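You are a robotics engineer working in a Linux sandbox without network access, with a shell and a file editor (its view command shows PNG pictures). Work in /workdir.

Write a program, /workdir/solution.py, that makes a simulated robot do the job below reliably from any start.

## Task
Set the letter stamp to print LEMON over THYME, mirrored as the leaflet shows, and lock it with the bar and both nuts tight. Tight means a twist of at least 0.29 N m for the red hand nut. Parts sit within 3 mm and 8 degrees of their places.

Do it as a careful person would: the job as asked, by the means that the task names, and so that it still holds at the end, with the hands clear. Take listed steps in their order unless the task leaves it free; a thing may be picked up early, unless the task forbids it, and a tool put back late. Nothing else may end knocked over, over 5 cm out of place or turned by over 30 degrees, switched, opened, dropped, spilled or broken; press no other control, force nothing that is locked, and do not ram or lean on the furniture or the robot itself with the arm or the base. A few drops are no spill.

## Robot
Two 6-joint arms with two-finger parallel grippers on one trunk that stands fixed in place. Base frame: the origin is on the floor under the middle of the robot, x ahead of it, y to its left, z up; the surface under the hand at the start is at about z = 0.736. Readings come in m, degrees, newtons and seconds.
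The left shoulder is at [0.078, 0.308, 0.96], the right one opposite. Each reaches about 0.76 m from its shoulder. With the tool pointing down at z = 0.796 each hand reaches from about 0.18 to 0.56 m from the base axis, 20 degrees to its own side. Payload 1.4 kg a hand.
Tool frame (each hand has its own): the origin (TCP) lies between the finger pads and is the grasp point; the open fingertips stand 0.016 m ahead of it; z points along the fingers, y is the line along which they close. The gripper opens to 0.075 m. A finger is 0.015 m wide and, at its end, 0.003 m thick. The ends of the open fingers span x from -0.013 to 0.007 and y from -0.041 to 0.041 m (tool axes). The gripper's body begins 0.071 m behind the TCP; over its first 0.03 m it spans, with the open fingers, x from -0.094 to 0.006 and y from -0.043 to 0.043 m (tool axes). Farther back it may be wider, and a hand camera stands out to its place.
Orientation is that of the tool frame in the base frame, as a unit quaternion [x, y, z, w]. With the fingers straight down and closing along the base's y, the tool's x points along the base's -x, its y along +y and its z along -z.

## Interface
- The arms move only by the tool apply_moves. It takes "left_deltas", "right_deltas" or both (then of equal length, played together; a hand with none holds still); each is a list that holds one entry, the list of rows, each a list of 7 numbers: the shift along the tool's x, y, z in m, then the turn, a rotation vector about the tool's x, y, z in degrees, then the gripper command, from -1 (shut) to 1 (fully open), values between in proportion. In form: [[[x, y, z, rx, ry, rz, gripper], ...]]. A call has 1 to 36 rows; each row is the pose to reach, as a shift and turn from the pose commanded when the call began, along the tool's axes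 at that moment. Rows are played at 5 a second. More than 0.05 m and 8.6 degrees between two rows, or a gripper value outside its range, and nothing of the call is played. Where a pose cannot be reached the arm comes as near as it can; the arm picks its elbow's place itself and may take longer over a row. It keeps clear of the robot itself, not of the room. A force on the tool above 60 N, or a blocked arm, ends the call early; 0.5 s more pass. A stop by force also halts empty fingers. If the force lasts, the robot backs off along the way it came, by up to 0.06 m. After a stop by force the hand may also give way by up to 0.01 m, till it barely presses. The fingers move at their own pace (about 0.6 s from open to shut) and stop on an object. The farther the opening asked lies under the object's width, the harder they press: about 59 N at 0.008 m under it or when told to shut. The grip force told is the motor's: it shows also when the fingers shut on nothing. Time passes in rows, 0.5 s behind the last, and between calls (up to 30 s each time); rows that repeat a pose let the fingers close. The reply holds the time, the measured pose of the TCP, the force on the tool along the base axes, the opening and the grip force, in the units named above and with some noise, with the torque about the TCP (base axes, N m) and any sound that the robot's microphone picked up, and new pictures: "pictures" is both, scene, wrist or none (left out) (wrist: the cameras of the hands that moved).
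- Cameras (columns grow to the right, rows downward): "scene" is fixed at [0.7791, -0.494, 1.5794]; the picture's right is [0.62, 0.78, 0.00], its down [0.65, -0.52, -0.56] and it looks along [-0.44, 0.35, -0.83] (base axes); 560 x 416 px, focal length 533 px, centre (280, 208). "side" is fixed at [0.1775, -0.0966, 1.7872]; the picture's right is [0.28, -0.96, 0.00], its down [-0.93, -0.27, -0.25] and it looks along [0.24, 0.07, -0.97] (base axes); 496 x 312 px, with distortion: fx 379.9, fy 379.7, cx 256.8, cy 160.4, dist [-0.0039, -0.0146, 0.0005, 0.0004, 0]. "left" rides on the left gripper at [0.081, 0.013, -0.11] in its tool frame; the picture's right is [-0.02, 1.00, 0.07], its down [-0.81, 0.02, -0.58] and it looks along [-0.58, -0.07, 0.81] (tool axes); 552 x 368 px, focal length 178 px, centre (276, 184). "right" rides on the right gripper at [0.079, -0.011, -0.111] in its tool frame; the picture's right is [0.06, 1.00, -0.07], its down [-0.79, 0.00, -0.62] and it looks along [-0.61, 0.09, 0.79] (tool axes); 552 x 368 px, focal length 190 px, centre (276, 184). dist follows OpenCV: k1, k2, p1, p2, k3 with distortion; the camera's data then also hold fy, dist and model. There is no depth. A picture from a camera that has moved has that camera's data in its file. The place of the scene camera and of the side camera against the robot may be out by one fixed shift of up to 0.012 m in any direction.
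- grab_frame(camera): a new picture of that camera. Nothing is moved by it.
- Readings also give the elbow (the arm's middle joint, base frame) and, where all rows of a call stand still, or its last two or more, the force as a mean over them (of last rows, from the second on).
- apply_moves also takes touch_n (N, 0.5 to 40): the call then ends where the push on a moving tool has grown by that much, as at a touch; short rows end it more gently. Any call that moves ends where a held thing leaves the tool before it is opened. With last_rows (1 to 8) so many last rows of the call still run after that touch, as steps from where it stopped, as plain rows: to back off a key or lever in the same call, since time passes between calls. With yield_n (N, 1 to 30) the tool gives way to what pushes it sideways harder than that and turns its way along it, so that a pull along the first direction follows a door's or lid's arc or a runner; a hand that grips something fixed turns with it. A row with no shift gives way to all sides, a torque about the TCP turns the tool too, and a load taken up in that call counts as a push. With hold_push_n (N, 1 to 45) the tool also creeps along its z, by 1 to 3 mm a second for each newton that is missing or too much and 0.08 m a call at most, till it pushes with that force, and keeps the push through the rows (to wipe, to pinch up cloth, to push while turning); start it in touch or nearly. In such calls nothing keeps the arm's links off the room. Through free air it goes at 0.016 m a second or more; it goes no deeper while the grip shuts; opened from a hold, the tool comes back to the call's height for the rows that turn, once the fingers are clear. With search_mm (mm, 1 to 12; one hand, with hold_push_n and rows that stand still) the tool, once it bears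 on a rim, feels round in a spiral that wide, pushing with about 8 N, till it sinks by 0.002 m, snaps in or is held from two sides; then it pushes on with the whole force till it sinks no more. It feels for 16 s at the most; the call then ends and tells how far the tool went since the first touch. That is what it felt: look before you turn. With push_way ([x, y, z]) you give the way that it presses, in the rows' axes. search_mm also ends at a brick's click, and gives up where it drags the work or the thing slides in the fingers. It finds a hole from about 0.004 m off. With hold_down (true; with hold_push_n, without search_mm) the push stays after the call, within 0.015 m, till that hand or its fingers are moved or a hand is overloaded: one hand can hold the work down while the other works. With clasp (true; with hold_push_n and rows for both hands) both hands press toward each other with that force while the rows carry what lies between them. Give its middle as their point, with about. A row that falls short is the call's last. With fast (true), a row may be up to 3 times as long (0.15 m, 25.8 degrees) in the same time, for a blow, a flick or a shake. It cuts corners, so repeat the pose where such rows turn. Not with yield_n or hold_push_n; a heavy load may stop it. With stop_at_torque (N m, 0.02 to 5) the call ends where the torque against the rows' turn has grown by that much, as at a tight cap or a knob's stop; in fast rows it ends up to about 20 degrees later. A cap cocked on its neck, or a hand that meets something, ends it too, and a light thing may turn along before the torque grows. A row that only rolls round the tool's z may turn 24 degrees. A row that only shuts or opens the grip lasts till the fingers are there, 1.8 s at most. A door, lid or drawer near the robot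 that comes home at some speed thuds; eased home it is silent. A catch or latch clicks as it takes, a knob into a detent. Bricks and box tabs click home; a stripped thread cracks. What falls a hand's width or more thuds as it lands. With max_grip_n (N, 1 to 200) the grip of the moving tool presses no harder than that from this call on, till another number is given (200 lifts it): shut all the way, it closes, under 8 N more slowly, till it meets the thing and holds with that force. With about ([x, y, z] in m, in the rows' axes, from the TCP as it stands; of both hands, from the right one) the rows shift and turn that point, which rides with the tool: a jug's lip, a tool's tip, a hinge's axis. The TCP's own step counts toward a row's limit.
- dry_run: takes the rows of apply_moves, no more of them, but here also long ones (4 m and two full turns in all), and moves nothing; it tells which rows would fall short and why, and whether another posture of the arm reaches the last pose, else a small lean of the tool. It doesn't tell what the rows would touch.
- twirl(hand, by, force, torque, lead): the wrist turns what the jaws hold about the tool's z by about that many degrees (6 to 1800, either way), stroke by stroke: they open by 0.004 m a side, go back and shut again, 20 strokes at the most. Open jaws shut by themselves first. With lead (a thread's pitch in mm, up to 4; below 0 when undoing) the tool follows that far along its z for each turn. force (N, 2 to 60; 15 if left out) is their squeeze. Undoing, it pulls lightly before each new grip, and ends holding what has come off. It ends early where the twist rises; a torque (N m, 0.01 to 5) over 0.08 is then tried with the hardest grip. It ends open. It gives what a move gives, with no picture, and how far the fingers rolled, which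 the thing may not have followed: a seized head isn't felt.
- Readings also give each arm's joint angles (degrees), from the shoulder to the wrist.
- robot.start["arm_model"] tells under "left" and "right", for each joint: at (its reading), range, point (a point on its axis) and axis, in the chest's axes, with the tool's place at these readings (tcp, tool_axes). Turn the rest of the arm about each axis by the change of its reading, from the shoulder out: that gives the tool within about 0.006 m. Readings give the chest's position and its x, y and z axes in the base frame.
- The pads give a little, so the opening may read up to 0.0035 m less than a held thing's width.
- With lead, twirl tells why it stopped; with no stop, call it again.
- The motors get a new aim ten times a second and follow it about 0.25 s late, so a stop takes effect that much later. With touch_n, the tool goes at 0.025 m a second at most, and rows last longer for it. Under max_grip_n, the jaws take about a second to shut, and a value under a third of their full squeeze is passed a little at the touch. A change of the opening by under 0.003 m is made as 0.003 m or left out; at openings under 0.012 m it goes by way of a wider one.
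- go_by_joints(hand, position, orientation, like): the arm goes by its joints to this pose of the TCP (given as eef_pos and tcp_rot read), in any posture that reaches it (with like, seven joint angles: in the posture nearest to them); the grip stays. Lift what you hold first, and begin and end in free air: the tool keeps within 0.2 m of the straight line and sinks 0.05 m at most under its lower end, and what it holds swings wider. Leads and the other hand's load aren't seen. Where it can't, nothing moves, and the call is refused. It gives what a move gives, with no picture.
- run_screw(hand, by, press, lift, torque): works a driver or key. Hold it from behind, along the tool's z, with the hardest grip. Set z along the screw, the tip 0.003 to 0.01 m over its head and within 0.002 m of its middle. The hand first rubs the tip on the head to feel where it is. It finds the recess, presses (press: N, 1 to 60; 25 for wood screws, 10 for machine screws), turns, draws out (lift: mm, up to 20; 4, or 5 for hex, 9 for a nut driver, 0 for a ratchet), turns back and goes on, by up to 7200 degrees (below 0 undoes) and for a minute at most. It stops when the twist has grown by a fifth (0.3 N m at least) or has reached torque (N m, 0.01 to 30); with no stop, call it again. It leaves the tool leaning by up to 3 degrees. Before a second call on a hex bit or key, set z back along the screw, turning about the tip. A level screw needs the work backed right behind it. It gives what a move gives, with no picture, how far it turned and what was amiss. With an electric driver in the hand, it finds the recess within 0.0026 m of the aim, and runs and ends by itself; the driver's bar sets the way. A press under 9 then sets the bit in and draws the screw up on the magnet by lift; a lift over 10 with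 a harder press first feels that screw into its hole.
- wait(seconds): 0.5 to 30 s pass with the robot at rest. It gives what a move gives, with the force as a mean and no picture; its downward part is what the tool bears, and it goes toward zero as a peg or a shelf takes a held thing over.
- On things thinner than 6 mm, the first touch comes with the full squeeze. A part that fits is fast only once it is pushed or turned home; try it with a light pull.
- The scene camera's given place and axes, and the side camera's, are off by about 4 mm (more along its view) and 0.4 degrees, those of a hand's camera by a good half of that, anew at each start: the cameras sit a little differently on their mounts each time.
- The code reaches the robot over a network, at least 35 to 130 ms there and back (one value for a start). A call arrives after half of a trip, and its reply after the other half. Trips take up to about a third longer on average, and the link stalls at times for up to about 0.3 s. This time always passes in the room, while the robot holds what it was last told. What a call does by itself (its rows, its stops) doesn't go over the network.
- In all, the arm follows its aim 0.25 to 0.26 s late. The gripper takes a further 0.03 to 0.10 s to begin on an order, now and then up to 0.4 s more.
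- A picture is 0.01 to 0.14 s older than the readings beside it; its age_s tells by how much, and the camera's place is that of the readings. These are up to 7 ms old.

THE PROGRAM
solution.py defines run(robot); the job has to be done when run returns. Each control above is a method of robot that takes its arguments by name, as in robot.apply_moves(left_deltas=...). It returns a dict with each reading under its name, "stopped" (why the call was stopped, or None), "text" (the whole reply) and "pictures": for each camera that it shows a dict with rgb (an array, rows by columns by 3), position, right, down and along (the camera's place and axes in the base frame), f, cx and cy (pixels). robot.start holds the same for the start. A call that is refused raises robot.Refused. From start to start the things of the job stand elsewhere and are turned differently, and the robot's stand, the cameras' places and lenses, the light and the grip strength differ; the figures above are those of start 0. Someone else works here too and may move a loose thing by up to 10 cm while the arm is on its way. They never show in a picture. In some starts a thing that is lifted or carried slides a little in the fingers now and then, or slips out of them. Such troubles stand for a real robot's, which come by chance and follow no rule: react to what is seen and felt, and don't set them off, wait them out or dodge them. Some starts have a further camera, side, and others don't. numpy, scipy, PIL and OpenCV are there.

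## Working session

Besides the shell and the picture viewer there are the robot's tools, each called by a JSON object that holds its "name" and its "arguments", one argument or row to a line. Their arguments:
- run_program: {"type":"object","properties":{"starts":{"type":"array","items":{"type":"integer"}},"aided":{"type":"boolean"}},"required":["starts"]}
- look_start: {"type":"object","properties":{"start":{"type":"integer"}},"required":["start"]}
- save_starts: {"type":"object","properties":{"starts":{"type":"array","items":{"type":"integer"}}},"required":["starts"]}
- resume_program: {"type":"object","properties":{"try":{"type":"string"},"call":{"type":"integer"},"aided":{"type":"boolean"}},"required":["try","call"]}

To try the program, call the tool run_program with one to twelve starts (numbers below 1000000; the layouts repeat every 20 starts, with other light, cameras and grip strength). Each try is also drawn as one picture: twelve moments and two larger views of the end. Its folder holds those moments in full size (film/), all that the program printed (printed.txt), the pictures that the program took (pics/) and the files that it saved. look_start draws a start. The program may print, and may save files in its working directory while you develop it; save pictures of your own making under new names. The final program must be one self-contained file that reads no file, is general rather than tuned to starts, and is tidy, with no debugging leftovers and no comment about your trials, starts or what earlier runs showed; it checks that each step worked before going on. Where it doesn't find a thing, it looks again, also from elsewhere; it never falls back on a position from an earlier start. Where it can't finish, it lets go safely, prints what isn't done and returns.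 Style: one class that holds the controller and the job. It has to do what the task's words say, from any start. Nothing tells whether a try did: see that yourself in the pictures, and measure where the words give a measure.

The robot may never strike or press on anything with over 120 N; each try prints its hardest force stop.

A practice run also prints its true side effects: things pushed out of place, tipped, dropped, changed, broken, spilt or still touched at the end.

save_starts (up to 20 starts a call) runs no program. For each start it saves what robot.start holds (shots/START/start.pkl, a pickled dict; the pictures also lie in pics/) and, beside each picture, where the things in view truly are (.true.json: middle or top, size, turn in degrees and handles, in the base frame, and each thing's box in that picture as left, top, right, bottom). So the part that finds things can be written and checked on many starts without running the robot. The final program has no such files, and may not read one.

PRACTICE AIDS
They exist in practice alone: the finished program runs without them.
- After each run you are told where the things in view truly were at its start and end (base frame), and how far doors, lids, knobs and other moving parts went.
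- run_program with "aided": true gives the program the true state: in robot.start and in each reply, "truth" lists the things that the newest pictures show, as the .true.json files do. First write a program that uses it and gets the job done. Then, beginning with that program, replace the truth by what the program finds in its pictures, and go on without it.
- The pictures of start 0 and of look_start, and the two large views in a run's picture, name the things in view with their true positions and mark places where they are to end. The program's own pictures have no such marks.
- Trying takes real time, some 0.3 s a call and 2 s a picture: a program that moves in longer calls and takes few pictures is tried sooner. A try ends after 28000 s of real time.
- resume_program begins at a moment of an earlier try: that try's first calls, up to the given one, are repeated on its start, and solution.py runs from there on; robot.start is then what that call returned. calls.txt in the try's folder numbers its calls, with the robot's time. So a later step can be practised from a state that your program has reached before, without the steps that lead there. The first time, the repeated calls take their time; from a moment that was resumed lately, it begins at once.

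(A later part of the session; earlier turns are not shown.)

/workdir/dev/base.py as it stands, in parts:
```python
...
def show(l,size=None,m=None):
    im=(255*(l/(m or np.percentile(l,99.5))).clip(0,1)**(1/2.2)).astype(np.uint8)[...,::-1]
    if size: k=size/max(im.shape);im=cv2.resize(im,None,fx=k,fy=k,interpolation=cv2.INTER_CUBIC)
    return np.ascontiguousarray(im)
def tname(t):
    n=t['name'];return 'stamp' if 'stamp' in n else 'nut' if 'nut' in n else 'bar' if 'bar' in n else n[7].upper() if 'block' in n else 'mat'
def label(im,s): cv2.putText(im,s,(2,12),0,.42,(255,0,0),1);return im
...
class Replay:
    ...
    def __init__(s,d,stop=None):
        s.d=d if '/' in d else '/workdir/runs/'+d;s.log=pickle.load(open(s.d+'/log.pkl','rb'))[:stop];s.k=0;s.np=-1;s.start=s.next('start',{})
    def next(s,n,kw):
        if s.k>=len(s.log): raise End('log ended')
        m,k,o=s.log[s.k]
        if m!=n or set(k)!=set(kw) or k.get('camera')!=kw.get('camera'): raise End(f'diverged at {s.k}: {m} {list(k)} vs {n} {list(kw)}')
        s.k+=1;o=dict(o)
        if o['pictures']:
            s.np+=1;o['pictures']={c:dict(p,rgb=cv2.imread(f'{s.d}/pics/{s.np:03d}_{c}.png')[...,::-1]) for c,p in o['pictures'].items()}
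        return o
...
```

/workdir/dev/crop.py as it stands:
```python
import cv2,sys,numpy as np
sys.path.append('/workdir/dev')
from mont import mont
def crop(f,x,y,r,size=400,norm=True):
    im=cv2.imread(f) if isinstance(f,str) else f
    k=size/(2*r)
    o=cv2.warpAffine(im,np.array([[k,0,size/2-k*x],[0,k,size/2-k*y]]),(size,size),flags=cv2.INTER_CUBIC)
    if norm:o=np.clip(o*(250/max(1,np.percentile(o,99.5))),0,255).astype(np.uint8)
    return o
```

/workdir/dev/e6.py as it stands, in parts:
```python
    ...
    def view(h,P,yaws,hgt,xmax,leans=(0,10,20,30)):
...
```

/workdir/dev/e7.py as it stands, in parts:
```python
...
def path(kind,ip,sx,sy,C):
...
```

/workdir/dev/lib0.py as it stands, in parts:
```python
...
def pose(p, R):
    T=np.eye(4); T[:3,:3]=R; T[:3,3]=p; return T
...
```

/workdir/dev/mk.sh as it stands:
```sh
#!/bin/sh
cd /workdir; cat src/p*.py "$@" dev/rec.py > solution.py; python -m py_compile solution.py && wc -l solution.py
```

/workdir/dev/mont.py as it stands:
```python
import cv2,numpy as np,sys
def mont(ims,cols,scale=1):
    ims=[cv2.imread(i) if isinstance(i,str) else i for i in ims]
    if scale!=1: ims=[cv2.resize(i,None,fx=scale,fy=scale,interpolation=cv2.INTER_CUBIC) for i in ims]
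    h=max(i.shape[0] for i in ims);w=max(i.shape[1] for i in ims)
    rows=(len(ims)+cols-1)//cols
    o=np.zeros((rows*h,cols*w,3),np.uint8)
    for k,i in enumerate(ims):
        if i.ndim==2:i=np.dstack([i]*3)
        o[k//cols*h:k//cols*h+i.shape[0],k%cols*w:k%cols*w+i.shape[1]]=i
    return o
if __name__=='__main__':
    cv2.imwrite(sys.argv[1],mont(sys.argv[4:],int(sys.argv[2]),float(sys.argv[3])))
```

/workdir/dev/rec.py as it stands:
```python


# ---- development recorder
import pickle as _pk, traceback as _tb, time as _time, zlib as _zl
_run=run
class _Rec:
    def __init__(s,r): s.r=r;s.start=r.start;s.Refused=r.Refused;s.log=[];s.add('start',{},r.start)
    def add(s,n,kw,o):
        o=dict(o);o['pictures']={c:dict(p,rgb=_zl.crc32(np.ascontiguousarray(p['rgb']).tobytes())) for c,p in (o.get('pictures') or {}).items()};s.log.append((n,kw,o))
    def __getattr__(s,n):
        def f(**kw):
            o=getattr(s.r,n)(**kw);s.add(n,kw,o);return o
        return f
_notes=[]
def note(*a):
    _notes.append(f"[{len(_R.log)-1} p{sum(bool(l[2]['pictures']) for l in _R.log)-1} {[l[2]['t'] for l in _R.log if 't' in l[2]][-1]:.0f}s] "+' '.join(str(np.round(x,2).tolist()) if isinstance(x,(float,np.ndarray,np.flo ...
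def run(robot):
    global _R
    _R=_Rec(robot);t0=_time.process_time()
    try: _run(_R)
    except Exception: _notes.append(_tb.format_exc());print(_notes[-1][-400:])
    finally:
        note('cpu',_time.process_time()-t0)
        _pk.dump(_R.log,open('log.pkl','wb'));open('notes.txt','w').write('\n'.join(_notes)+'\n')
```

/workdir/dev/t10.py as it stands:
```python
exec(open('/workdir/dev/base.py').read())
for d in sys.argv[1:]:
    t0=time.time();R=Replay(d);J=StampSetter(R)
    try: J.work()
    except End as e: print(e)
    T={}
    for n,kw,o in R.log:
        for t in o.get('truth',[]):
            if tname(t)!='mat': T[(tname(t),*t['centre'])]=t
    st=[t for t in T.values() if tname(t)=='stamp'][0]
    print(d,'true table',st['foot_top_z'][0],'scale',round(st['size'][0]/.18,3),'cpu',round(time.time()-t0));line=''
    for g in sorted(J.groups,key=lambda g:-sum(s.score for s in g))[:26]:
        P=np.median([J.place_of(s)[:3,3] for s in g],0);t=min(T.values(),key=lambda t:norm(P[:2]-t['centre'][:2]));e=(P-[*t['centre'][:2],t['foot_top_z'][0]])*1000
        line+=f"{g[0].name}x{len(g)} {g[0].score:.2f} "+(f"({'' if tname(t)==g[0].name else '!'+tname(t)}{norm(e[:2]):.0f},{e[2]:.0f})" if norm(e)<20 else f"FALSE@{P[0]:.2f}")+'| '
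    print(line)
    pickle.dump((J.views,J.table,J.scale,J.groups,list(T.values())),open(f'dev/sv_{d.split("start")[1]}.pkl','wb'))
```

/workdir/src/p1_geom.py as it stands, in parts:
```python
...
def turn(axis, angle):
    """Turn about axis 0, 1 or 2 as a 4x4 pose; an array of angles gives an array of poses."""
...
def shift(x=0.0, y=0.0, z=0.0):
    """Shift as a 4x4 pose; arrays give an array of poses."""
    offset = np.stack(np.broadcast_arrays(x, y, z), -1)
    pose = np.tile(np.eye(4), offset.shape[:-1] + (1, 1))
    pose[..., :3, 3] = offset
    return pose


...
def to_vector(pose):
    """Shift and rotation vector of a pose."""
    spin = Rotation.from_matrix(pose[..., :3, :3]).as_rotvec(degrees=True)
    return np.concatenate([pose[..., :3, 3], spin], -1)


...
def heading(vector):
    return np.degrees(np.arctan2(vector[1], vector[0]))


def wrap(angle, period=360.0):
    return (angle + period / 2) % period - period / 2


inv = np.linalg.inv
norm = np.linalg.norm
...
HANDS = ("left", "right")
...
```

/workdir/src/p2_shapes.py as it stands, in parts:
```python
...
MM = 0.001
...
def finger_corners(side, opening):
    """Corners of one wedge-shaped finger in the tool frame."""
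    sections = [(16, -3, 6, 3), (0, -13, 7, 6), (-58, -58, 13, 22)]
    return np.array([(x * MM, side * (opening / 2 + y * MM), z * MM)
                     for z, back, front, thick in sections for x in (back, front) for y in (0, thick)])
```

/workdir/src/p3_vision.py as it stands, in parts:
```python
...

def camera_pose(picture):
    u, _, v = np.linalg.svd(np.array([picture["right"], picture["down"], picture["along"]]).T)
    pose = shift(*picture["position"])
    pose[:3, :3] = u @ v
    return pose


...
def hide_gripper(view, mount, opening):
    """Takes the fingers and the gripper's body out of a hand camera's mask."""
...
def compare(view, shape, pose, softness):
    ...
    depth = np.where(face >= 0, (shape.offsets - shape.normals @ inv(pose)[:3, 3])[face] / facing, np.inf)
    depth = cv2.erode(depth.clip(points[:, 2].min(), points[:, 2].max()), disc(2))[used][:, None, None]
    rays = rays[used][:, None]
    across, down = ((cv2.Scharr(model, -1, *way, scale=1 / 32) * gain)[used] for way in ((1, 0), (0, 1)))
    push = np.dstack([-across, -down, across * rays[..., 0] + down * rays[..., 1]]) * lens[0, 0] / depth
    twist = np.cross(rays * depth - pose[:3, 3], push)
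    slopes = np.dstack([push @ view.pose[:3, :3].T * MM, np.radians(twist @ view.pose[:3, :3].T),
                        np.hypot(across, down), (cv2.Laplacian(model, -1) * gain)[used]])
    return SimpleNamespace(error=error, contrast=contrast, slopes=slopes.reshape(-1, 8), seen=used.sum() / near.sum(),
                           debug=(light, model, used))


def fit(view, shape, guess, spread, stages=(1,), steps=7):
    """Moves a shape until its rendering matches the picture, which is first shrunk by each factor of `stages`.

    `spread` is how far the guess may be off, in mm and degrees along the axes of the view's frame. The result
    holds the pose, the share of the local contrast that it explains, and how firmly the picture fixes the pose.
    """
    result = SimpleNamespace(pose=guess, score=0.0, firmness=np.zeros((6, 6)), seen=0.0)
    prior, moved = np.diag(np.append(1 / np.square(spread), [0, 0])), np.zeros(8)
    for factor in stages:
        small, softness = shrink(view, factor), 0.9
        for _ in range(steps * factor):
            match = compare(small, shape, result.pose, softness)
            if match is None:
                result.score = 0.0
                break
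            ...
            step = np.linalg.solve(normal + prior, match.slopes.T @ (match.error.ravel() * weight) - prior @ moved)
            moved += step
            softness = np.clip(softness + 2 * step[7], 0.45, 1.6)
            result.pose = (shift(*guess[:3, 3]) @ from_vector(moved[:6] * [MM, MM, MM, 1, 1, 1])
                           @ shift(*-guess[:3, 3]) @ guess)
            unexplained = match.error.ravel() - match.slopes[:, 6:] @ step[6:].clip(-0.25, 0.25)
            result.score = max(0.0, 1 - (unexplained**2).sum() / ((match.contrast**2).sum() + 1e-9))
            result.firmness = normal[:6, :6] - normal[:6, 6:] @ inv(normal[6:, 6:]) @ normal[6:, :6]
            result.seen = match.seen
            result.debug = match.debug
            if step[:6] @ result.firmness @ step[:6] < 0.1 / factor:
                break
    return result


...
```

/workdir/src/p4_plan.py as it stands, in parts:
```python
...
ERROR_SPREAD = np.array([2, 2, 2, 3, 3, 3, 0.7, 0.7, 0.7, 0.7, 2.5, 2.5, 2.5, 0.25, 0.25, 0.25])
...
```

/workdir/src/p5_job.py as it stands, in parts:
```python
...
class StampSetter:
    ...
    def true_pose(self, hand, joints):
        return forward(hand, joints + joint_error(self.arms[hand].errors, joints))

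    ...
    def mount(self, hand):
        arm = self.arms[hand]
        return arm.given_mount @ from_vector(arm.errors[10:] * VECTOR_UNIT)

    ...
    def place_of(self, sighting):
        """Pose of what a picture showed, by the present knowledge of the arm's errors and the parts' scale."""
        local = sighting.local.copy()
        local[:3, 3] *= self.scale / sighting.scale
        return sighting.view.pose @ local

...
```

```bash
cd /workdir && ls runs/013_start12/pics/*.png | xargs -n1 basename | head -16 | tr '\n' ' '; head -12 runs/013_start12/calls.txt
```

```text
000_left.png 000_right.png 000_scene.png 000_side.png 001_left.png 002_right.png 005_scene.png 006_right.png 007_left.png 008_side.png 010_left.png 013_left.png 015_left.png 017_left.png 020_left.png 022_left.png 1 0.1 s grab_frame
2 0.2 s grab_frame
3 2.6 s apply_moves
4 3.8 s apply_moves
5 3.8 s grab_frame
6 4.3 s grab_frame
7 4.8 s grab_frame
8 5.2 s grab_frame
9 7.6 s apply_moves
10 7.7 s grab_frame
11 9.7 s apply_moves
12 9.8 s grab_framexargs: basename: terminated by signal 13
```

```bash
cd /workdir && python - <<'EOF'
s=open('dev/base.py').read()
s=s.replace("s.k=0;s.np=-1;","s.k=0;s.np=-1;s.N=sorted({int(os.path.basename(f).split('_')[0]) for f in glob.glob(s.d+'/pics/*.png')});").replace("{s.np:03d}","{s.N[s.np]:03d}")
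open('dev/base.py','w').write(s)
EOF
cat > dev/par.sh <<'EOF'
#!/bin/sh
# par.sh script args... : one process per arg, two at a time
s=$1; shift; cd /workdir; printf '%s\n' "$@" | xargs -P2 -I{} sh -c "python $s {} > dev/o_{}.txt 2>&1"; for a in "$@"; do cat dev/o_$a.txt; rm dev/o_$a.txt; done
EOF
sh dev/par.sh dev/t10.py 013_start12 013_start13 013_start14 013_start17 013_start3 013_start6
```

```text
diverged at 38: grab_frame ['camera'] vs apply_moves ['right_deltas', 'fast']
013_start12 true table 0.741 scale 1.011 cpu 2
Traceback (most recent call last):
  File "/workdir/dev/t10.py", line 12, in <module>
    for g in sorted(J.groups,key=lambda g:-sum(s.score for s in g))[:26]:
                    ^^^^^^^^
AttributeError: 'StampSetter' object has no attribute 'groups'. Did you mean: 'group'?
diverged at 38: grab_frame ['camera'] vs apply_moves ['right_deltas', 'fast']
013_start13 true table 0.736 scale 1.056 cpu 2
Traceback (most recent call last):
  File "/workdir/dev/t10.py", line 12, in <module>
    for g in sorted(J.groups,key=lambda g:-sum(s.score for s in g))[:26]:
                    ^^^^^^^^
AttributeError: 'StampSetter' object has no attribute 'groups'. Did you mean: 'group'?
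diverged at 38: grab_frame ['camera'] vs apply_moves ['right_deltas', 'fast']
013_start14 true table 0.736 scale 0.944 cpu 2
Traceback (most recent call last):
  File "/workdir/dev/t10.py", line 12, in <module>
    for g in sorted(J.groups,key=lambda g:-sum(s.score for s in g))[:26]:
                    ^^^^^^^^
AttributeError: 'StampSetter' object has no attribute 'groups'. Did you mean: 'group'?
diverged at 38: grab_frame ['camera'] vs apply_moves ['right_deltas', 'fast']
013_start17 true table 0.75 scale 1.033 cpu 2
Traceback (most recent call last):
  File "/workdir/dev/t10.py", line 12, in <module>
    for g in sorted(J.groups,key=lambda g:-sum(s.score for s in g))[:26]:
                    ^^^^^^^^
AttributeError: 'StampSetter' object has no attribute 'groups'. Did you mean: 'group'?
diverged at 38: grab_frame ['camera'] vs apply_moves ['right_deltas', 'fast']
013_start3 true table 0.732 scale 0.989 cpu 2
Traceback (most recent call last):
  File "/workdir/dev/t10.py", line 12, in <module>
    for g in sorted(J.groups,key=lambda g:-sum(s.score for s in g))[:26]:
                    ^^^^^^^^
AttributeError: 'StampSetter' object has no attribute 'groups'. Did you mean: 'group'?
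diverged at 38: grab_frame ['camera'] vs apply_moves ['right_deltas', 'fast']
013_start6 true table 0.739 scale 1.044 cpu 2
Traceback (most recent call last):
  File "/workdir/dev/t10.py", line 12, in <module>
    for g in sorted(J.groups,key=lambda g:-sum(s.score for s in g))[:26]:
                    ^^^^^^^^
AttributeError: 'StampSetter' object has no attribute 'groups'. Did you mean: 'group'?
```

```bash
cd /workdir && sh dev/mk.sh
```

```text
779 solution.py
```

{"name": "run_program", "arguments": {
  "starts": [1,13,14,17,3,6],
  "aided": true
}}

```text
start 1: the program ran to its end; ended at 74 s after 66 calls; force stops 0; side effects: none; picture: runs/014_start1/film.png
truly, at the start (base frame, m): letter stamp block middle [0.513, -0.127, 0.756], turned -83.0 degrees; letter l block middle [0.358, 0.071, 0.748], turned -57.0 degrees; letter e block middle [0.573, -0.059, 0.748], turned 173.0 degrees; letter m block middle [0.655, -0.066, 0.748], turned -19.0 degrees; letter o block middle [0.446, 0.213, 0.752], turned 115.0 degrees; letter n block middle [0.646, -0.179, 0.748], turned -73.0 degrees; letter t block middle [0.655, 0.145, 0.748], turned 25.0 degrees; letter h block middle [0.606, -0.218, 0.748], turned 144.0 degrees; letter y block middle [0.436, -0.382, 0.748], turned 170.0 degrees; letter m block middle [0.374, 0.145, 0.748], turned -4.0 degrees; letter e block middle [0.571, -0.48, 0.748], turned 22.0 degrees; brass lock bar middle [0.391, -0.112, 0.736], turned -71.0 degrees; red hand nut middle [0.389, 0.011, 0.739], turned -8.0 degrees; red hand nut middle [0.382, -0.229, 0.739], turned 73.0 degrees; letter a block middle [0.495, 0.108, 0.752], turned -85.0 degrees; long type mat middle [0.524, 0.139, 0.734], turned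 -79.0 degrees
truly, at the end (base frame, m): letter stamp block middle [0.513, -0.127, 0.756], turned -83.0 degrees; letter l block middle [0.358, 0.071, 0.748], turned -57.0 degrees; letter e block middle [0.573, -0.059, 0.748], turned 173.0 degrees; letter m block middle [0.655, -0.066, 0.748], turned -19.0 degrees; letter o block middle [0.446, 0.213, 0.752], turned 115.0 degrees; letter n block middle [0.646, -0.179, 0.748], turned -73.0 degrees; letter t block middle [0.655, 0.145, 0.748], turned 25.0 degrees; letter h block middle [0.606, -0.218, 0.748], turned 144.0 degrees; letter y block middle [0.436, -0.382, 0.748], turned 170.0 degrees; letter m block middle [0.374, 0.145, 0.748], turned -4.0 degrees; letter e block middle [0.571, -0.48, 0.748], turned 22.0 degrees; brass lock bar middle [0.391, -0.112, 0.736], turned -71.0 degrees; red hand nut middle [0.389, 0.011, 0.739], turned -8.0 degrees; red hand nut middle [0.382, -0.229, 0.739], turned 73.0 degrees; short type mat middle [0.574, -0.342, 0.734], turned -87.0 degrees; letter r block middle [0.554, 0.171, 0.752], turned -78.0 degrees

start 13: the program ran to its end; ended at 74 s after 66 calls; force stops 0; side effects: none; picture: runs/014_start13/film.png
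truly, at the start (base frame, m): letter stamp block middle [0.522, 0.056, 0.762], turned 85.0 degrees; letter l block middle [0.665, 0.403, 0.754], turned 26.0 degrees; letter e block middle [0.404, -0.15, 0.754], turned 21.0 degrees; letter m block middle [0.605, -0.007, 0.754], turned -166.0 degrees; letter o block middle [0.355, 0.064, 0.754], turned -43.0 degrees; letter n block middle [0.433, 0.053, 0.754], turned 86.0 degrees; letter t block middle [0.404, -0.089, 0.754], turned 132.0 degrees; letter h block middle [0.661, 0.303, 0.754], turned 113.0 degrees; letter y block middle [0.668, -0.115, 0.754], turned 149.0 degrees; letter m block middle [0.359, -0.059, 0.754], turned -82.0 degrees; letter e block middle [0.366, 0.344, 0.754], turned -39.0 degrees; brass lock bar middle [0.408, 0.105, 0.741], turned -87.0 degrees; red hand nut middle [0.638, 0.136, 0.743], turned -77.0 degrees; red hand nut middle [0.338, 0.019, 0.743], turned 20.0 degrees; letter a block middle [0.501, 0.275, 0.758], turned -93.0 degrees; long type mat middle [0.535, 0.302, 0.738], turned -88.0 degrees
truly, at the end (base frame, m): letter stamp block middle [0.522, 0.056, 0.762], turned 85.0 degrees; letter l block middle [0.665, 0.403, 0.754], turned 26.0 degrees; letter e block middle [0.404, -0.15, 0.754], turned 21.0 degrees; letter m block middle [0.605, -0.007, 0.754], turned -166.0 degrees; letter o block middle [0.355, 0.064, 0.754], turned -43.0 degrees; letter n block middle [0.433, 0.053, 0.754], turned 86.0 degrees; letter t block middle [0.404, -0.089, 0.754], turned 132.0 degrees; letter h block middle [0.661, 0.303, 0.754], turned 113.0 degrees; letter y block middle [0.668, -0.115, 0.754], turned 149.0 degrees; letter m block middle [0.359, -0.059, 0.754], turned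 -82.0 degrees; letter e block middle [0.366, 0.344, 0.754], turned -39.0 degrees; brass lock bar middle [0.408, 0.105, 0.741], turned -87.0 degrees; red hand nut middle [0.638, 0.136, 0.743], turned -77.0 degrees; red hand nut middle [0.338, 0.019, 0.743], turned 20.0 degrees; letter a block middle [0.501, 0.275, 0.758], turned -93.0 degrees; long type mat middle [0.535, 0.302, 0.738], turned -88.0 degrees

start 14: the program ran to its end; ended at 74 s after 66 calls; force stops 0; side effects: none; picture: runs/014_start14/film.png
truly, at the start (base frame, m): letter stamp block middle [0.549, -0.13, 0.759], turned -162.0 degrees; letter l block middle [0.657, 0.257, 0.742], turned 34.0 degrees; letter e block middle [0.397, -0.046, 0.751], turned -103.0 degrees; letter m block middle [0.332, -0.021, 0.751], turned 55.0 degrees; letter o block middle [0.503, 0.027, 0.751], turned -62.0 degrees; letter n block middle [0.361, -0.255, 0.751], turned 147.0 degrees; letter t block middle [0.444, 0.191, 0.751], turned 85.0 degrees; letter h block middle [0.37, 0.148, 0.751], turned 18.0 degrees; letter y block middle [0.428, 0.001, 0.751], turned 90.0 degrees; letter m block middle [0.381, -0.349, 0.751], turned 99.0 degrees; letter e block middle [0.447, -0.268, 0.751], turned 86.0 degrees; brass lock bar middle [0.428, -0.163, 0.739], turned -77.0 degrees; red hand nut middle [0.433, 0.054, 0.742], turned 138.0 degrees; red hand nut middle [0.377, -0.172, 0.742], turned -95.0 degrees; short type mat middle [0.558, -0.346, 0.738], turned -87.0 degrees
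truly, at the end (base frame, m): letter stamp block middle [0.549, -0.13, 0.759], turned -162.0 degrees; letter l block middle [0.657, 0.257, 0.742], turned 34.0 degrees; letter e block middle [0.397, -0.046, 0.751], turned -103.0 degrees; letter m block middle [0.332, -0.021, 0.751], turned 55.0 degrees; letter o block middle [0.503, 0.027, 0.751], turned -62.0 degrees; letter n block middle [0.361, -0.255, 0.751], turned 147.0 degrees; letter t block middle [0.444, 0.191, 0.751], turned 85.0 degrees; letter h block middle [0.37, 0.148, 0.751], turned 18.0 degrees; letter y block middle [0.428, 0.001, 0.751], turned 90.0 degrees; letter m block middle [0.381, -0.349, 0.751], turned 99.0 degrees; letter e block middle [0.447, -0.268, 0.751], turned 86.0 degrees; brass lock bar middle [0.428, -0.163, 0.739], turned -77.0 degrees; red hand nut middle [0.433, 0.054, 0.742], turned 138.0 degrees; red hand nut middle [0.377, -0.172, 0.742], turned -95.0 degrees; short type mat middle [0.558, -0.346, 0.738], turned -87.0 degrees; letter a block middle [0.535, 0.146, 0.755], turned -92.0 degrees

start 17: the program ran to its end; ended at 77 s after 66 calls; force stops 0; side effects: none; picture: runs/014_start17/film.png
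truly, at the start (base frame, m): letter stamp block middle [0.647, -0.188, 0.775], turned -64.0 degrees; letter l block middle [0.528, -0.13, 0.767], turned -138.0 degrees; letter e block middle [0.435, -0.451, 0.767], turned 17.0 degrees; letter m block middle [0.455, -0.14, 0.767], turned -65.0 degrees; letter o block middle [0.554, -0.165, 0.767], turned -152.0 degrees; letter n block middle [0.524, -0.279, 0.767], turned 160.0 degrees; letter t block middle [0.472, 0.04, 0.767], turned -39.0 degrees; letter h block middle [0.57, 0.057, 0.771], turned 44.0 degrees; letter y block middle [0.556, -0.33, 0.767], turned -69.0 degrees; letter m block middle [0.476, -0.101, 0.767], turned -131.0 degrees; letter e block middle [0.49, -0.03, 0.767], turned -145.0 degrees; brass lock bar middle [0.503, -0.248, 0.754], turned -91.0 degrees; red hand nut middle [0.744, -0.217, 0.756], turned 73.0 degrees; red hand nut middle [0.47, -0.397, 0.756], turned -107.0 degrees; letter a block middle [0.598, 0.027, 0.771], turned -91.0 degrees; short type mat middle [0.627, -0.439, 0.752], turned -92.0 degrees
truly, at the end (base frame, m): letter stamp block middle [0.647, -0.188, 0.775], turned -64.0 degrees; letter l block middle [0.528, -0.13, 0.767], turned -138.0 degrees; letter e block middle [0.435, -0.451, 0.767], turned 17.0 degrees; letter m block middle [0.455, -0.14, 0.767], turned -65.0 degrees; letter o block middle [0.554, -0.165, 0.767], turned -152.0 degrees; letter n block middle [0.524, -0.279, 0.767], turned 160.0 degrees; letter t block middle [0.472, 0.04, 0.767], turned -39.0 degrees; letter h block middle [0.57, 0.057, 0.771], turned 44.0 degrees; letter y block middle [0.556, -0.33, 0.767], turned -69.0 degrees; letter m block middle [0.476, -0.101, 0.767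], turned -131.0 degrees; letter e block middle [0.49, -0.03, 0.767], turned -145.0 degrees; brass lock bar middle [0.503, -0.248, 0.754], turned -91.0 degrees; red hand nut middle [0.744, -0.217, 0.756], turned 73.0 degrees; red hand nut middle [0.47, -0.397, 0.756], turned -107.0 degrees; short type mat middle [0.627, -0.439, 0.752], turned -92.0 degrees

start 3: the program ran to its end; ended at 75 s after 66 calls; force stops 0; side effects: none; picture: runs/014_start3/film.png
truly, at the start (base frame, m): letter stamp block middle [0.527, -0.191, 0.756], turned -171.0 degrees; letter l block middle [0.352, 0.088, 0.748], turned 137.0 degrees; letter e block middle [0.413, -0.288, 0.748], turned -35.0 degrees; letter m block middle [0.358, -0.432, 0.748], turned 26.0 degrees; letter o block middle [0.415, 0.087, 0.75], turned 91.0 degrees; letter n block middle [0.509, -0.02, 0.748], turned 70.0 degrees; letter t block middle [0.364, 0.178, 0.748], turned -14.0 degrees; letter h block middle [0.654, -0.128, 0.748], turned 113.0 degrees; letter y block middle [0.421, -0.078, 0.748], turned 179.0 degrees; letter m block middle [0.699, -0.344, 0.748], turned 153.0 degrees; letter e block middle [0.526, -0.062, 0.748], turned 39.0 degrees; brass lock bar middle [0.369, -0.078, 0.736], turned -85.0 degrees; red hand nut middle [0.696, 0.133, 0.738], turned 168.0 degrees; red hand nut middle [0.316, -0.054, 0.738], turned 106.0 degrees; letter a block middle [0.468, 0.101, 0.752], turned -91.0 degrees; short type mat middle [0.536, -0.345, 0.734], turned -86.0 degrees
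truly, at the end (base frame, m): letter stamp block middle [0.527, -0.191, 0.756], turned -171.0 degrees; letter l block middle [0.352, 0.088, 0.748], turned 137.0 degrees; letter e block middle [0.413, -0.288, 0.748], turned -35.0 degrees; letter m block middle [0.358, -0.432, 0.748], turned 26.0 degrees; letter o block middle [0.415, 0.087, 0.75], turned 91.0 degrees; letter n block middle [0.509, -0.02, 0.748], turned 70.0 degrees; letter t block middle [0.364, 0.178, 0.748], turned -14.0 degrees; letter h block middle [0.654, -0.128, 0.748], turned 113.0 degrees; letter y block middle [0.421, -0.078, 0.748], turned 179.0 degrees; letter m block middle [0.699, -0.344, 0.748], turned 153.0 degrees; letter e block middle [0.526, -0.062, 0.748], turned 39.0 degrees; brass lock bar middle [0.369, -0.078, 0.736], turned -85.0 degrees; red hand nut middle [0.696, 0.133, 0.738], turned 168.0 degrees; red hand nut middle [0.316, -0.054, 0.738], turned 106.0 degrees; short type mat middle [0.536, -0.345, 0.734], turned -86.0 degrees; letter r block middle [0.534, 0.156, 0.752], turned -84.0 degrees

start 6: the program ran to its end; ended at 80 s after 66 calls; force stops 0; side effects: none; picture: runs/014_start6/film.png
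truly, at the start (base frame, m): letter stamp block middle [0.546, -0.028, 0.764], turned -172.0 degrees; letter l block middle [0.702, -0.281, 0.756], turned 93.0 degrees; letter e block middle [0.461, 0.337, 0.756], turned 179.0 degrees; letter m block middle [0.489, -0.119, 0.756], turned 120.0 degrees; letter o block middle [0.625, 0.183, 0.756], turned 4.0 degrees; letter n block middle [0.507, -0.477, 0.756], turned -146.0 degrees; letter t block middle [0.672, 0.09, 0.756], turned -4.0 degrees; letter h block middle [0.353, 0.039, 0.756], turned 23.0 degrees; letter y block middle [0.432, -0.195, 0.756], turned -65.0 degrees; letter m block middle [0.353, 0.106, 0.756], turned -10.0 degrees; letter e block middle [0.691, 0.229, 0.756], turned 29.0 degrees; brass lock bar middle [0.404, -0.059, 0.743], turned -89.0 degrees; red hand nut middle [0.385, -0.216, 0.745], turned -38.0 degrees; red hand nut middle [0.381, -0.336, 0.745], turned 74.0 degrees; letter a block middle [0.489, 0.142, 0.76], turned -90.0 degrees; long type mat middle [0.522, 0.17, 0.741], turned -85.0 degrees
truly, at the end (base frame, m): letter stamp block middle [0.546, -0.028, 0.764], turned -172.0 degrees; letter l block middle [0.702, -0.281, 0.756], turned 93.0 degrees; letter e block middle [0.461, 0.337, 0.756], turned 179.0 degrees; letter m block middle [0.489, -0.119, 0.756], turned 120.0 degrees; letter o block middle [0.625, 0.183, 0.756], turned 4.0 degrees; letter n block middle [0.507, -0.477, 0.756], turned -146.0 degrees; letter t block middle [0.672, 0.09, 0.756], turned -4.0 degrees; letter h block middle [0.353, 0.039, 0.756], turned 23.0 degrees; letter y block middle [0.432, -0.195, 0.756], turned -65.0 degrees; letter m block middle [0.353, 0.106, 0.756], turned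 -10.0 degrees; letter e block middle [0.691, 0.229, 0.756], turned 29.0 degrees; brass lock bar middle [0.404, -0.059, 0.743], turned -89.0 degrees; red hand nut middle [0.385, -0.216, 0.745], turned -38.0 degrees; red hand nut middle [0.381, -0.336, 0.745], turned 74.0 degrees; short type mat middle [0.566, -0.303, 0.741], turned -85.0 degrees; letter a block middle [0.489, 0.142, 0.76], turned -90.0 degrees
```

```bash
cd /workdir; tail -qn1 runs/014*/notes.txt; sh dev/par.sh dev/t10.py $(ls runs | grep ^014)
```

```text
[66 p34 74s] cpu 71.73
[66 p34 74s] cpu 66.5
[66 p34 74s] cpu 67.41
[66 p34 77s] cpu 63.08
[66 p34 75s] cpu 60.43
[66 p34 80s] cpu 69.05
calib 15 [2.61, 6.71] 715.63 98.06
calib 134 [3.14, 18.29] 721.02 97.84
calib 105 [2.68, 8.93] 721.34 97.75
014_start1 true table 0.732 scale 0.972 cpu 61
stampx15 0.97 (5,-11)| Lx11 0.93 (8,-10)| Mx10 0.95 (6,-10)| Ax7 0.93 (8,-13)| Mx7 0.92 (9,-9)| barx6 0.94 (3,-5)| Hx6 0.91 (2,-12)| barx5 0.93 (6,-7)| Yx5 0.90 (5,-11)| Tx5 0.90 (8,-11)| Ex5 0.82 (5,-12)| Nx4 0.94 (3,-14)| Ox4 0.88 (8,-12)| nutx4 0.88 (10,-2)| Mx2 0.94 (!N5,-12)| nutx2 0.90 (6,-0)| Ex2 0.88 (4,-11)| Hx2 0.86 (!N3,-13)| Lx3 0.58 FALSE@0.72| nutx2 0.85 (6,-2)| Tx3 0.52 FALSE@0.72| Lx2 0.74 FALSE@0.40| Ax2 0.69 FALSE@0.50| Lx2 0.64 FALSE@0.62| Tx2 0.69 FALSE@0.36| Lx2 0.62 FALSE@0.74| 
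calib 16 [2.29, 4.1] 723.07 105.75
calib 110 [2.37, 11.2] 731.7 105.36
calib 92 [2.11, 5.38] 731.27 105.27
014_start13 true table 0.736 scale 1.056 cpu 59
stampx16 0.96 (7,-5)| Mx10 0.93 (9,-1)| Nx9 0.93 (7,-7)| Mx8 0.92 (8,-3)| Tx8 0.90 (9,-3)| Ox8 0.88 (6,-4)| barx7 0.88 (5,-3)| Ex7 0.85 (10,-6)| Yx4 0.91 (9,-6)| Rx3 0.83 (4,-10)| Ex3 0.80 (4,-4)| Ax3 0.89 (4,-6)| Lx3 0.68 FALSE@0.75| Lx2 0.94 (6,-8)| Tx2 0.94 FALSE@0.29| Lx3 0.57 FALSE@0.61| nutx2 0.88 (12,5)| Tx2 0.71 FALSE@0.55| Lx2 0.64 FALSE@0.48| Tx2 0.64 FALSE@0.41| Lx2 0.56 FALSE@0.67| Lx2 0.59 FALSE@0.51| Lx2 0.53 FALSE@0.47| Lx1 0.91 FALSE@0.26| Lx1 0.89 FALSE@0.24| Yx1 0.86 FALSE@0.32| 
calib 18 [2.91, 8.45] 742.58 93.52
calib 148 [3.34, 14.45] 746.68 93.92
calib 129 [3.11, 9.72] 746.41 93.92
014_start14 true table 0.736 scale 0.944 cpu 57
stampx17 0.96 (6,11)| Mx10 0.91 (4,13)| barx10 0.94 (4,14)| Yx9 0.93 (5,11)| Ex9 0.89 (5,10)| Ax8 0.95 (4,8)| Hx8 0.94 (5,9)| Ex7 0.93 (6,9)| Tx7 0.93 (6,12)| Ox7 0.89 (5,11)| Lx8 0.72 FALSE@0.72| nutx6 0.91 FALSE@0.43| Mx3 0.89 (5,15)| Lx4 0.75 FALSE@0.72| Lx3 0.77 FALSE@0.54| Tx3 0.67 FALSE@0.62| Ax2 0.82 (!R8,12)| Nx2 0.78 (6,7)| Lx2 0.83 FALSE@0.57| Lx2 0.77 FALSE@0.48| Lx2 0.77 FALSE@0.52| Lx2 0.76 FALSE@0.59| Tx2 0.73 FALSE@0.78| Lx2 0.73 FALSE@0.45| Lx2 0.69 FALSE@0.53| barx2 0.66 FALSE@0.43| 
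calib 11 [1.7, 3.27] 751.6 102.99
calib 102 [2.51, 13.07] 754.41 103.49
calib 91 [2.51, 8.74] 756.34 103.22
014_start17 true table 0.75 scale 1.033 cpu 54
stampx10 0.94 (16,7)| Lx11 0.83 (13,4)| Mx9 0.85 (13,9)| barx9 0.92 (14,6)| Nx9 0.77 (15,4)| Yx7 0.90 (15,5)| Ax6 0.87 (16,5)| Ox6 0.86 (15,8)| Ex6 0.84 (15,7)| Tx5 0.84 (13,7)| Mx3 0.87 (12,8)| Lx3 0.83 FALSE@0.66| Hx2 0.84 (12,3)| Rx2 0.91 (16,2)| Lx3 0.58 FALSE@0.79| Lx2 0.84 FALSE@0.64| Ex2 0.81 (15,4)| Ax2 0.75 FALSE@0.67| Mx2 0.76 (!H17,5)| Rx2 0.69 FALSE@0.67| Lx2 0.68 FALSE@0.56| Tx2 0.77 FALSE@0.54| barx2 0.65 (10,1)| Tx2 0.77 FALSE@0.47| Tx2 0.69 FALSE@0.51| Lx2 0.60 FALSE@0.85| 
calib 17 [2.27, 4.07] 739.68 97.96
calib 114 [1.82, 5.53] 757.21 97.25
calib 103 [1.61, 3.99] 758.44 97.18
014_start3 true table 0.732 scale 0.989 cpu 53
stampx17 0.95 FALSE@0.52| Ax9 0.89 FALSE@0.46| barx9 0.96 FALSE@0.36| Ex10 0.80 FALSE@0.52| Hx8 0.85 FALSE@0.64| Yx7 0.87 FALSE@0.41| Lx7 0.87 FALSE@0.34| Ex7 0.85 FALSE@0.41| Mx6 0.82 FALSE@0.69| Nx6 0.86 FALSE@0.50| Ox6 0.76 FALSE@0.40| Mx4 0.75 FALSE@0.50| Lx4 0.64 FALSE@0.74| Tx3 0.79 FALSE@0.35| Lx2 0.82 FALSE@0.54| Lx2 0.79 FALSE@0.58| Mx2 0.81 FALSE@0.36| Ex2 0.77 FALSE@0.44| Rx2 0.87 FALSE@0.52| Tx2 0.68 FALSE@0.41| Lx2 0.66 FALSE@0.34| Lx2 0.65 FALSE@0.67| Lx2 0.55 FALSE@0.67| Lx2 0.57 FALSE@0.66| Lx2 0.55 FALSE@0.68| Lx2 0.54 FALSE@0.31| 
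calib 17 [2.32, 4.66] 740.41 104.08
calib 107 [2.48, 12.3] 744.54 104.12
calib 92 [2.33, 9.04] 744.58 104.1
014_start6 true table 0.739 scale 1.044 cpu 61
stampx17 0.95 (9,6)| barx10 0.93 (8,9)| Yx9 0.92 (12,7)| Ax8 0.94 (8,5)| Tx7 0.93 (8,6)| Hx7 0.91 (11,5)| Mx6 0.92 (10,8)| Mx5 0.91 (9,8)| Ex4 0.92 (9,1)| Lx3 0.90 (12,5)| Ex3 0.89 (5,4)| Nx3 0.88 (14,5)| Ox3 0.88 (8,6)| Ax3 0.63 FALSE@0.76| Hx2 0.79 (!M10,6)| Lx3 0.53 FALSE@0.69| Rx2 0.74 (6,2)| Ex2 0.68 FALSE@0.52| Lx2 0.71 FALSE@0.24| Lx2 0.66 FALSE@0.68| Lx2 0.58 FALSE@0.68| Lx2 0.60 FALSE@0.52| Lx1 0.94 FALSE@0.28| Mx1 0.91 (!H10,5)| Tx1 0.89 FALSE@0.28| Ax1 0.85 FALSE@0.46| 
```

```bash
cd /workdir && cat > dev/t11.py <<'EOF'
exec(open('/workdir/dev/base.py').read())
A=[];B=[];N=[]
for s in(1,13,14,17,3,6):
    V,z,sc,G,T=pickle.load(open(f'dev/sv_{s}.pkl','rb'))
    st=[g for g in G if g[0].name=='stamp'][0][0];l=st.local.copy();l[:3,3]*=sc/st.scale;off=(st.view.pose@l)[:2,3]-[t for t in T if tname(t)=='stamp'][0]['centre'][:2]
    for g in G:
        for k in g:
            l=k.local.copy();l[:3,3]*=sc/k.scale;P=(k.view.pose@l)[:2,3]-off;t=min(T,key=lambda t:norm(P-t['centre'][:2]));m=k.debug[0].max()
            im=[label(show(k.debug[0],125,m),f'{k.name} {k.score:.2f} {tname(t)}'),label(show(k.debug[1],125,m),f'{norm(l[:3,3]):.2f}')]
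            if norm(P-t['centre'][:2])>.02: A.append((k.score,im))
            elif tname(t)!=k.name: B.append((k.score,im))
            elif k.name=='nut': N.append((k.score,im))
top=lambda L,n,st=1:[i for _,im in sorted(L,key=lambda a:-a[0])[::st][:n] for i in im]
print(len(A),len(B));cv2.imwrite('dev/a.png',mont(top(A,18,4)+top(B,18)+top(N,6),12))
EOF
python dev/t11.py
```

```text
685 57
```

View /workdir/dev/a.png

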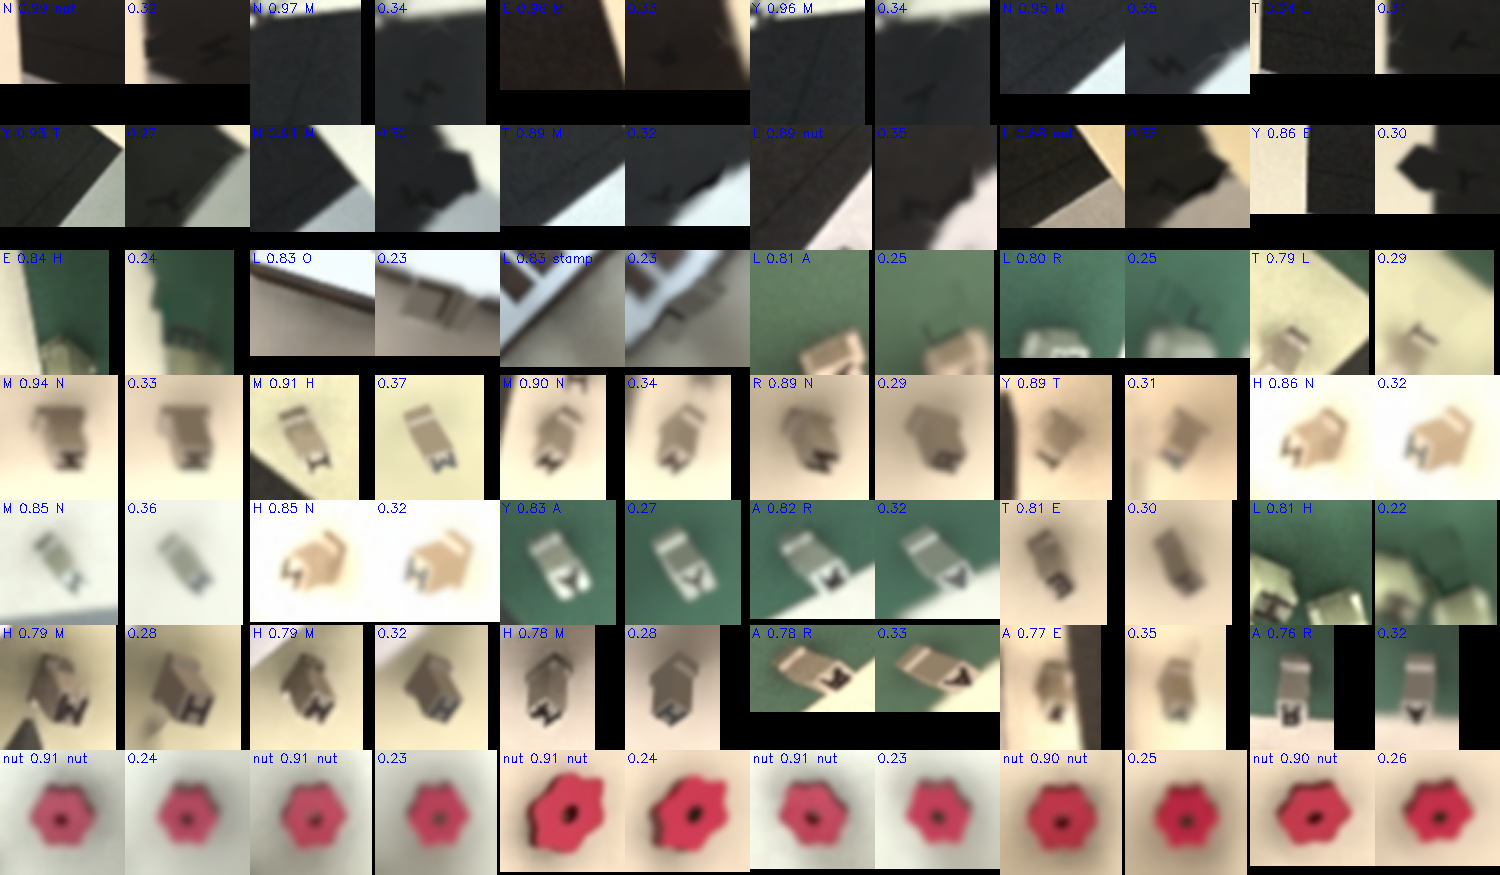

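```bash
cd /workdir && python - <<'EOF'
s=open('src/p2_shapes.py').read()
s=s.replace("(-58, -58, 13, 22)","(-60, -62, 14, 26)")
open('src/p2_shapes.py','w').write(s)
s=open('src/p3_vision.py').read()
s=s.replace('''    return SimpleNamespace(error=error,''','''    marks = used & (cover[..., 1:][..., dark].sum(2) > 0.05) & (cover[..., 0] < 0.15)
    detail = correlation(light[marks].sum(1), model[marks].sum(1))
    return SimpleNamespace(detail=detail, error=error,''')
s=s.replace('''def camera_pose''','''def correlation(a, b):
    if len(a) < 8:
        return 0.0
    a, b = a - a.mean(), b - b.mean()
    return float(a @ b / (norm(a) * norm(b) + 1e-9))


def camera_pose''')
s=s.replace("result.seen = match.seen","result.seen, result.detail = match.seen, match.detail").replace("firmness=np.zeros((6, 6)), seen=0.0)","firmness=np.zeros((6, 6)), seen=0.0, detail=0.0)")
open('src/p3_vision.py','w').write(s)
EOF
cat > dev/t12.py <<'EOF'
exec(open('/workdir/dev/base.py').read())
ims=[];OUT=[]
for s in(1,13,14,17,3,6):
    V,z,sc,G,T=pickle.load(open(f'dev/sv_{s}.pkl','rb'));J=StampSetter(Replay(f'014_start{s}'));J.scale=sc
    ts=[t for t in T if tname(t)=='stamp'][0];st=[g for g in G if g[0].name=='stamp'][0][0];off=J.place_of(st)[:2,3]-ts['centre'][:2]
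    S=[]
    for g in G:
        for k in g:
            P=J.place_of(k)[:2,3]-off;t=min(T,key=lambda t:norm(P-t['centre'][:2]))
            if norm(P-t['centre'][:2])<.012 and tname(t)==k.name and not t['tilt'] and k.score>.7:
                y=heading(J.place_of(k)[:,0]);k.true=shift(*t['centre'][:2],t['foot_top_z'][0])@turn(2,y+wrap(t['yaw']-y,60 if k.name=='nut' else 180));S.append(k)
    J.scale=ts['size'][0]/.18
    for h in HANDS:
        K=[k for k in S if k.view.hand==h and k.name not in('nut','bar')];q=np.array([k.view.joints for k in K]);L=np.array([k.local for k in K]);L[:,:3,3]*=J.scale/np.array([k.scale for k in K])[:,None];TT=np.array([k.true for k in K])
        W=np.array([inv(np.linalg.cholesky(inv(k.firmness+1e-4*np.eye(6))+np.diag(np.square([.8,.8,.8,.25,.25,.4])))) for k in K])
        def err(v):
            J.arms[h].errors=v*ERROR_SPREAD;P=J.true_pose(h,q)@J.mount(h)@L
            return np.c_[(P-TT)[:,:3,3]/MM,to_vector(P@inv(TT))[:,3:]]
        def f(v):
            e=np.einsum('nij,nj->ni',W,err(v));e/=(1+(e**2).sum(1,keepdims=True)/16)**.3;return np.r_[e.ravel(),v*np.r_[[1]*6,[.4]*4,[1]*6]]
        r=least_squares(f,np.zeros(16));e=err(r.x);m=np.array([k.name=='stamp' for k in K])
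        print(s,h[0],J.arms[h].errors.round(1),'| stamp',np.median(abs(e[m]),0).round(1),'blk',np.median(e[~m],0)[2].round(1),np.median(abs(e[~m]),0)[[0,1,2,5]].round(1))
        vs=[v for v in V if v.hand==h]
        for v in vs: v.pose=J.true_pose(h,v.joints)@J.mount(h);v.clear=np.ones_like(v.clear);hide_gripper(v,J.mount(h),.075)
        im=show(np.max([v.light for v in vs],0),m=.3)
        for c in cv2.findContours(1-v.clear,cv2.RETR_LIST,cv2.CHAIN_APPROX_NONE)[0]: cv2.polylines(im,[c],True,(0,0,255))
        ims.append(im[140:,70:480])
    OUT+=[(k.view,k.name,J.scale,k.true) for k in S]
    pickle.dump((V,ts['foot_top_z'][0],J.scale,T),open(f'dev/tv_{s}.pkl','wb'))
pickle.dump(OUT,open('dev/known.pkl','wb'))
cv2.imwrite('dev/a.png',mont(ims,4))
EOF
python dev/t12.py
```

```text
1 l [ 0.2  3.  -5.2  4.  -0.7  4.4  0.5 -4.5  0.1 -0.7 -1.7  0.6 -4.3  0.2 -0.1 -0. ] | stamp [0.9 2.2 1.5 0.2 0.7 0.2] blk 1.1 [0.8 2.  2.3 1.5]
1 r [ 0.4  1.3 -2.5  2.1  2.   0.4  0.3 -2.6 -0.1 -4.1 -1.1 -1.5 -2.9  0.1  0.   0. ] | stamp [0.7 1.2 0.7 0.2 0.3 0.2] blk -0.9 [1.1 1.2 1.8 0.8]
13 l [ 0.4  0.5 -1.   0.5  0.7  1.4  1.4 -3.2  0.5  1.3  1.5  0.6 -1.3  0.1  0.1  0. ] | stamp [0.6 0.8 1.2 0.2 0.3 0.4] blk -0.2 [1.  0.9 1.7 0.5]
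13 r [-0.6  3.1 -4.2  3.   0.1 -1.2  0.2 -2.4  0.5 -0.9 -1.3  3.3 -2.3  0.1 -0.2 -0.1] | stamp [0.9 0.3 0.9 0.2 0.2 0.4] blk 0.7 [0.8 1.7 1.6 0.6]
14 l [ 0.8  0.2  0.1 -0.4  1.7  2.2  1.7 -2.4  0.6 -0.8 -0.7  3.4 -3.4 -0.1 -0.   0. ] | stamp [1.4 1.9 2.4 0.3 0.2 0.4] blk 1.5 [0.9 0.8 2.4 0.7]
14 r [-0.3  0.6 -1.2  0.8  0.1  0.6  0.6 -2.4  0.3 -1.  -1.9  0.8 -3.4  0.4 -0.4 -0.2] | stamp [0.5 0.6 0.8 0.3 0.3 0.1] blk -0.8 [0.8 1.1 1.9 1. ]
17 l [ 1.1  3.4 -6.   6.6  1.1 -0.   1.  -0.8 -0.5 -1.7 -0.4  0.4 -1.6  0.6 -0.  -0.1] | stamp [nan nan nan nan nan nan] blk -0.5 [0.9 1.1 1.3 0.8]
17 r [-0.1 -2.6  5.1 -4.2  0.   2.3  1.8 -0.6  0.7  2.3 -1.9  1.5 -5.4  0.2 -0.   0. ] | stamp [0.7 1.4 0.3 0.2 0.4 0.2] blk -1.2 [1.1 1.5 2.2 0.7]
3 l [ 1.5  2.3 -4.2  4.   2.4  0.5  0.2 -2.7 -0.4 -0.6 -0.6 -0.1 -2.6  0.5  0.1  0. ] | stamp [0.3 1.3 0.5 0.1 0.2 0.7] blk -0.2 [1.  0.7 1.  0.7]
3 r [-0.6 -1.   1.1 -1.  -0.9  1.6  1.8 -1.9 -0.3  0.7 -0.4 -0.2  1.6  0.1  0.1  0.1] | stamp [0.3 0.5 1.  0.3 0.3 0.2] blk -1.5 [1.3 1.  1.6 0.6]
6 l [-0.5  2.4 -4.8  3.8 -2.4  1.3  0.2 -3.5 -0.  -4.   0.5  0.7 -4.1 -0.   0.4  0.3] | stamp [0.6 1.3 0.5 0.4 0.1 0.1] blk -1.2 [1.7 1.1 1.8 0.5]
6 r [-1.7  2.5 -3.9  3.2 -3.6 -4.1 -0.5 -1.6 -0.5 -1.7 -0.7 -0.4 -0.9  0.1  0.1  0.1] | stamp [1.2 0.3 0.5 0.5 0.2 0.1] blk 0.4 [1.2 2.4 1.2 0.6]
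numpy/_core/fromnumeric.py:3860: RuntimeWarning: Mean of empty slice.
  return _methods._mean(a, axis=axis, dtype=dtype,
numpy/_core/_methods.py:136: RuntimeWarning: invalid value encountered in divide
  ret = um.true_divide(
```

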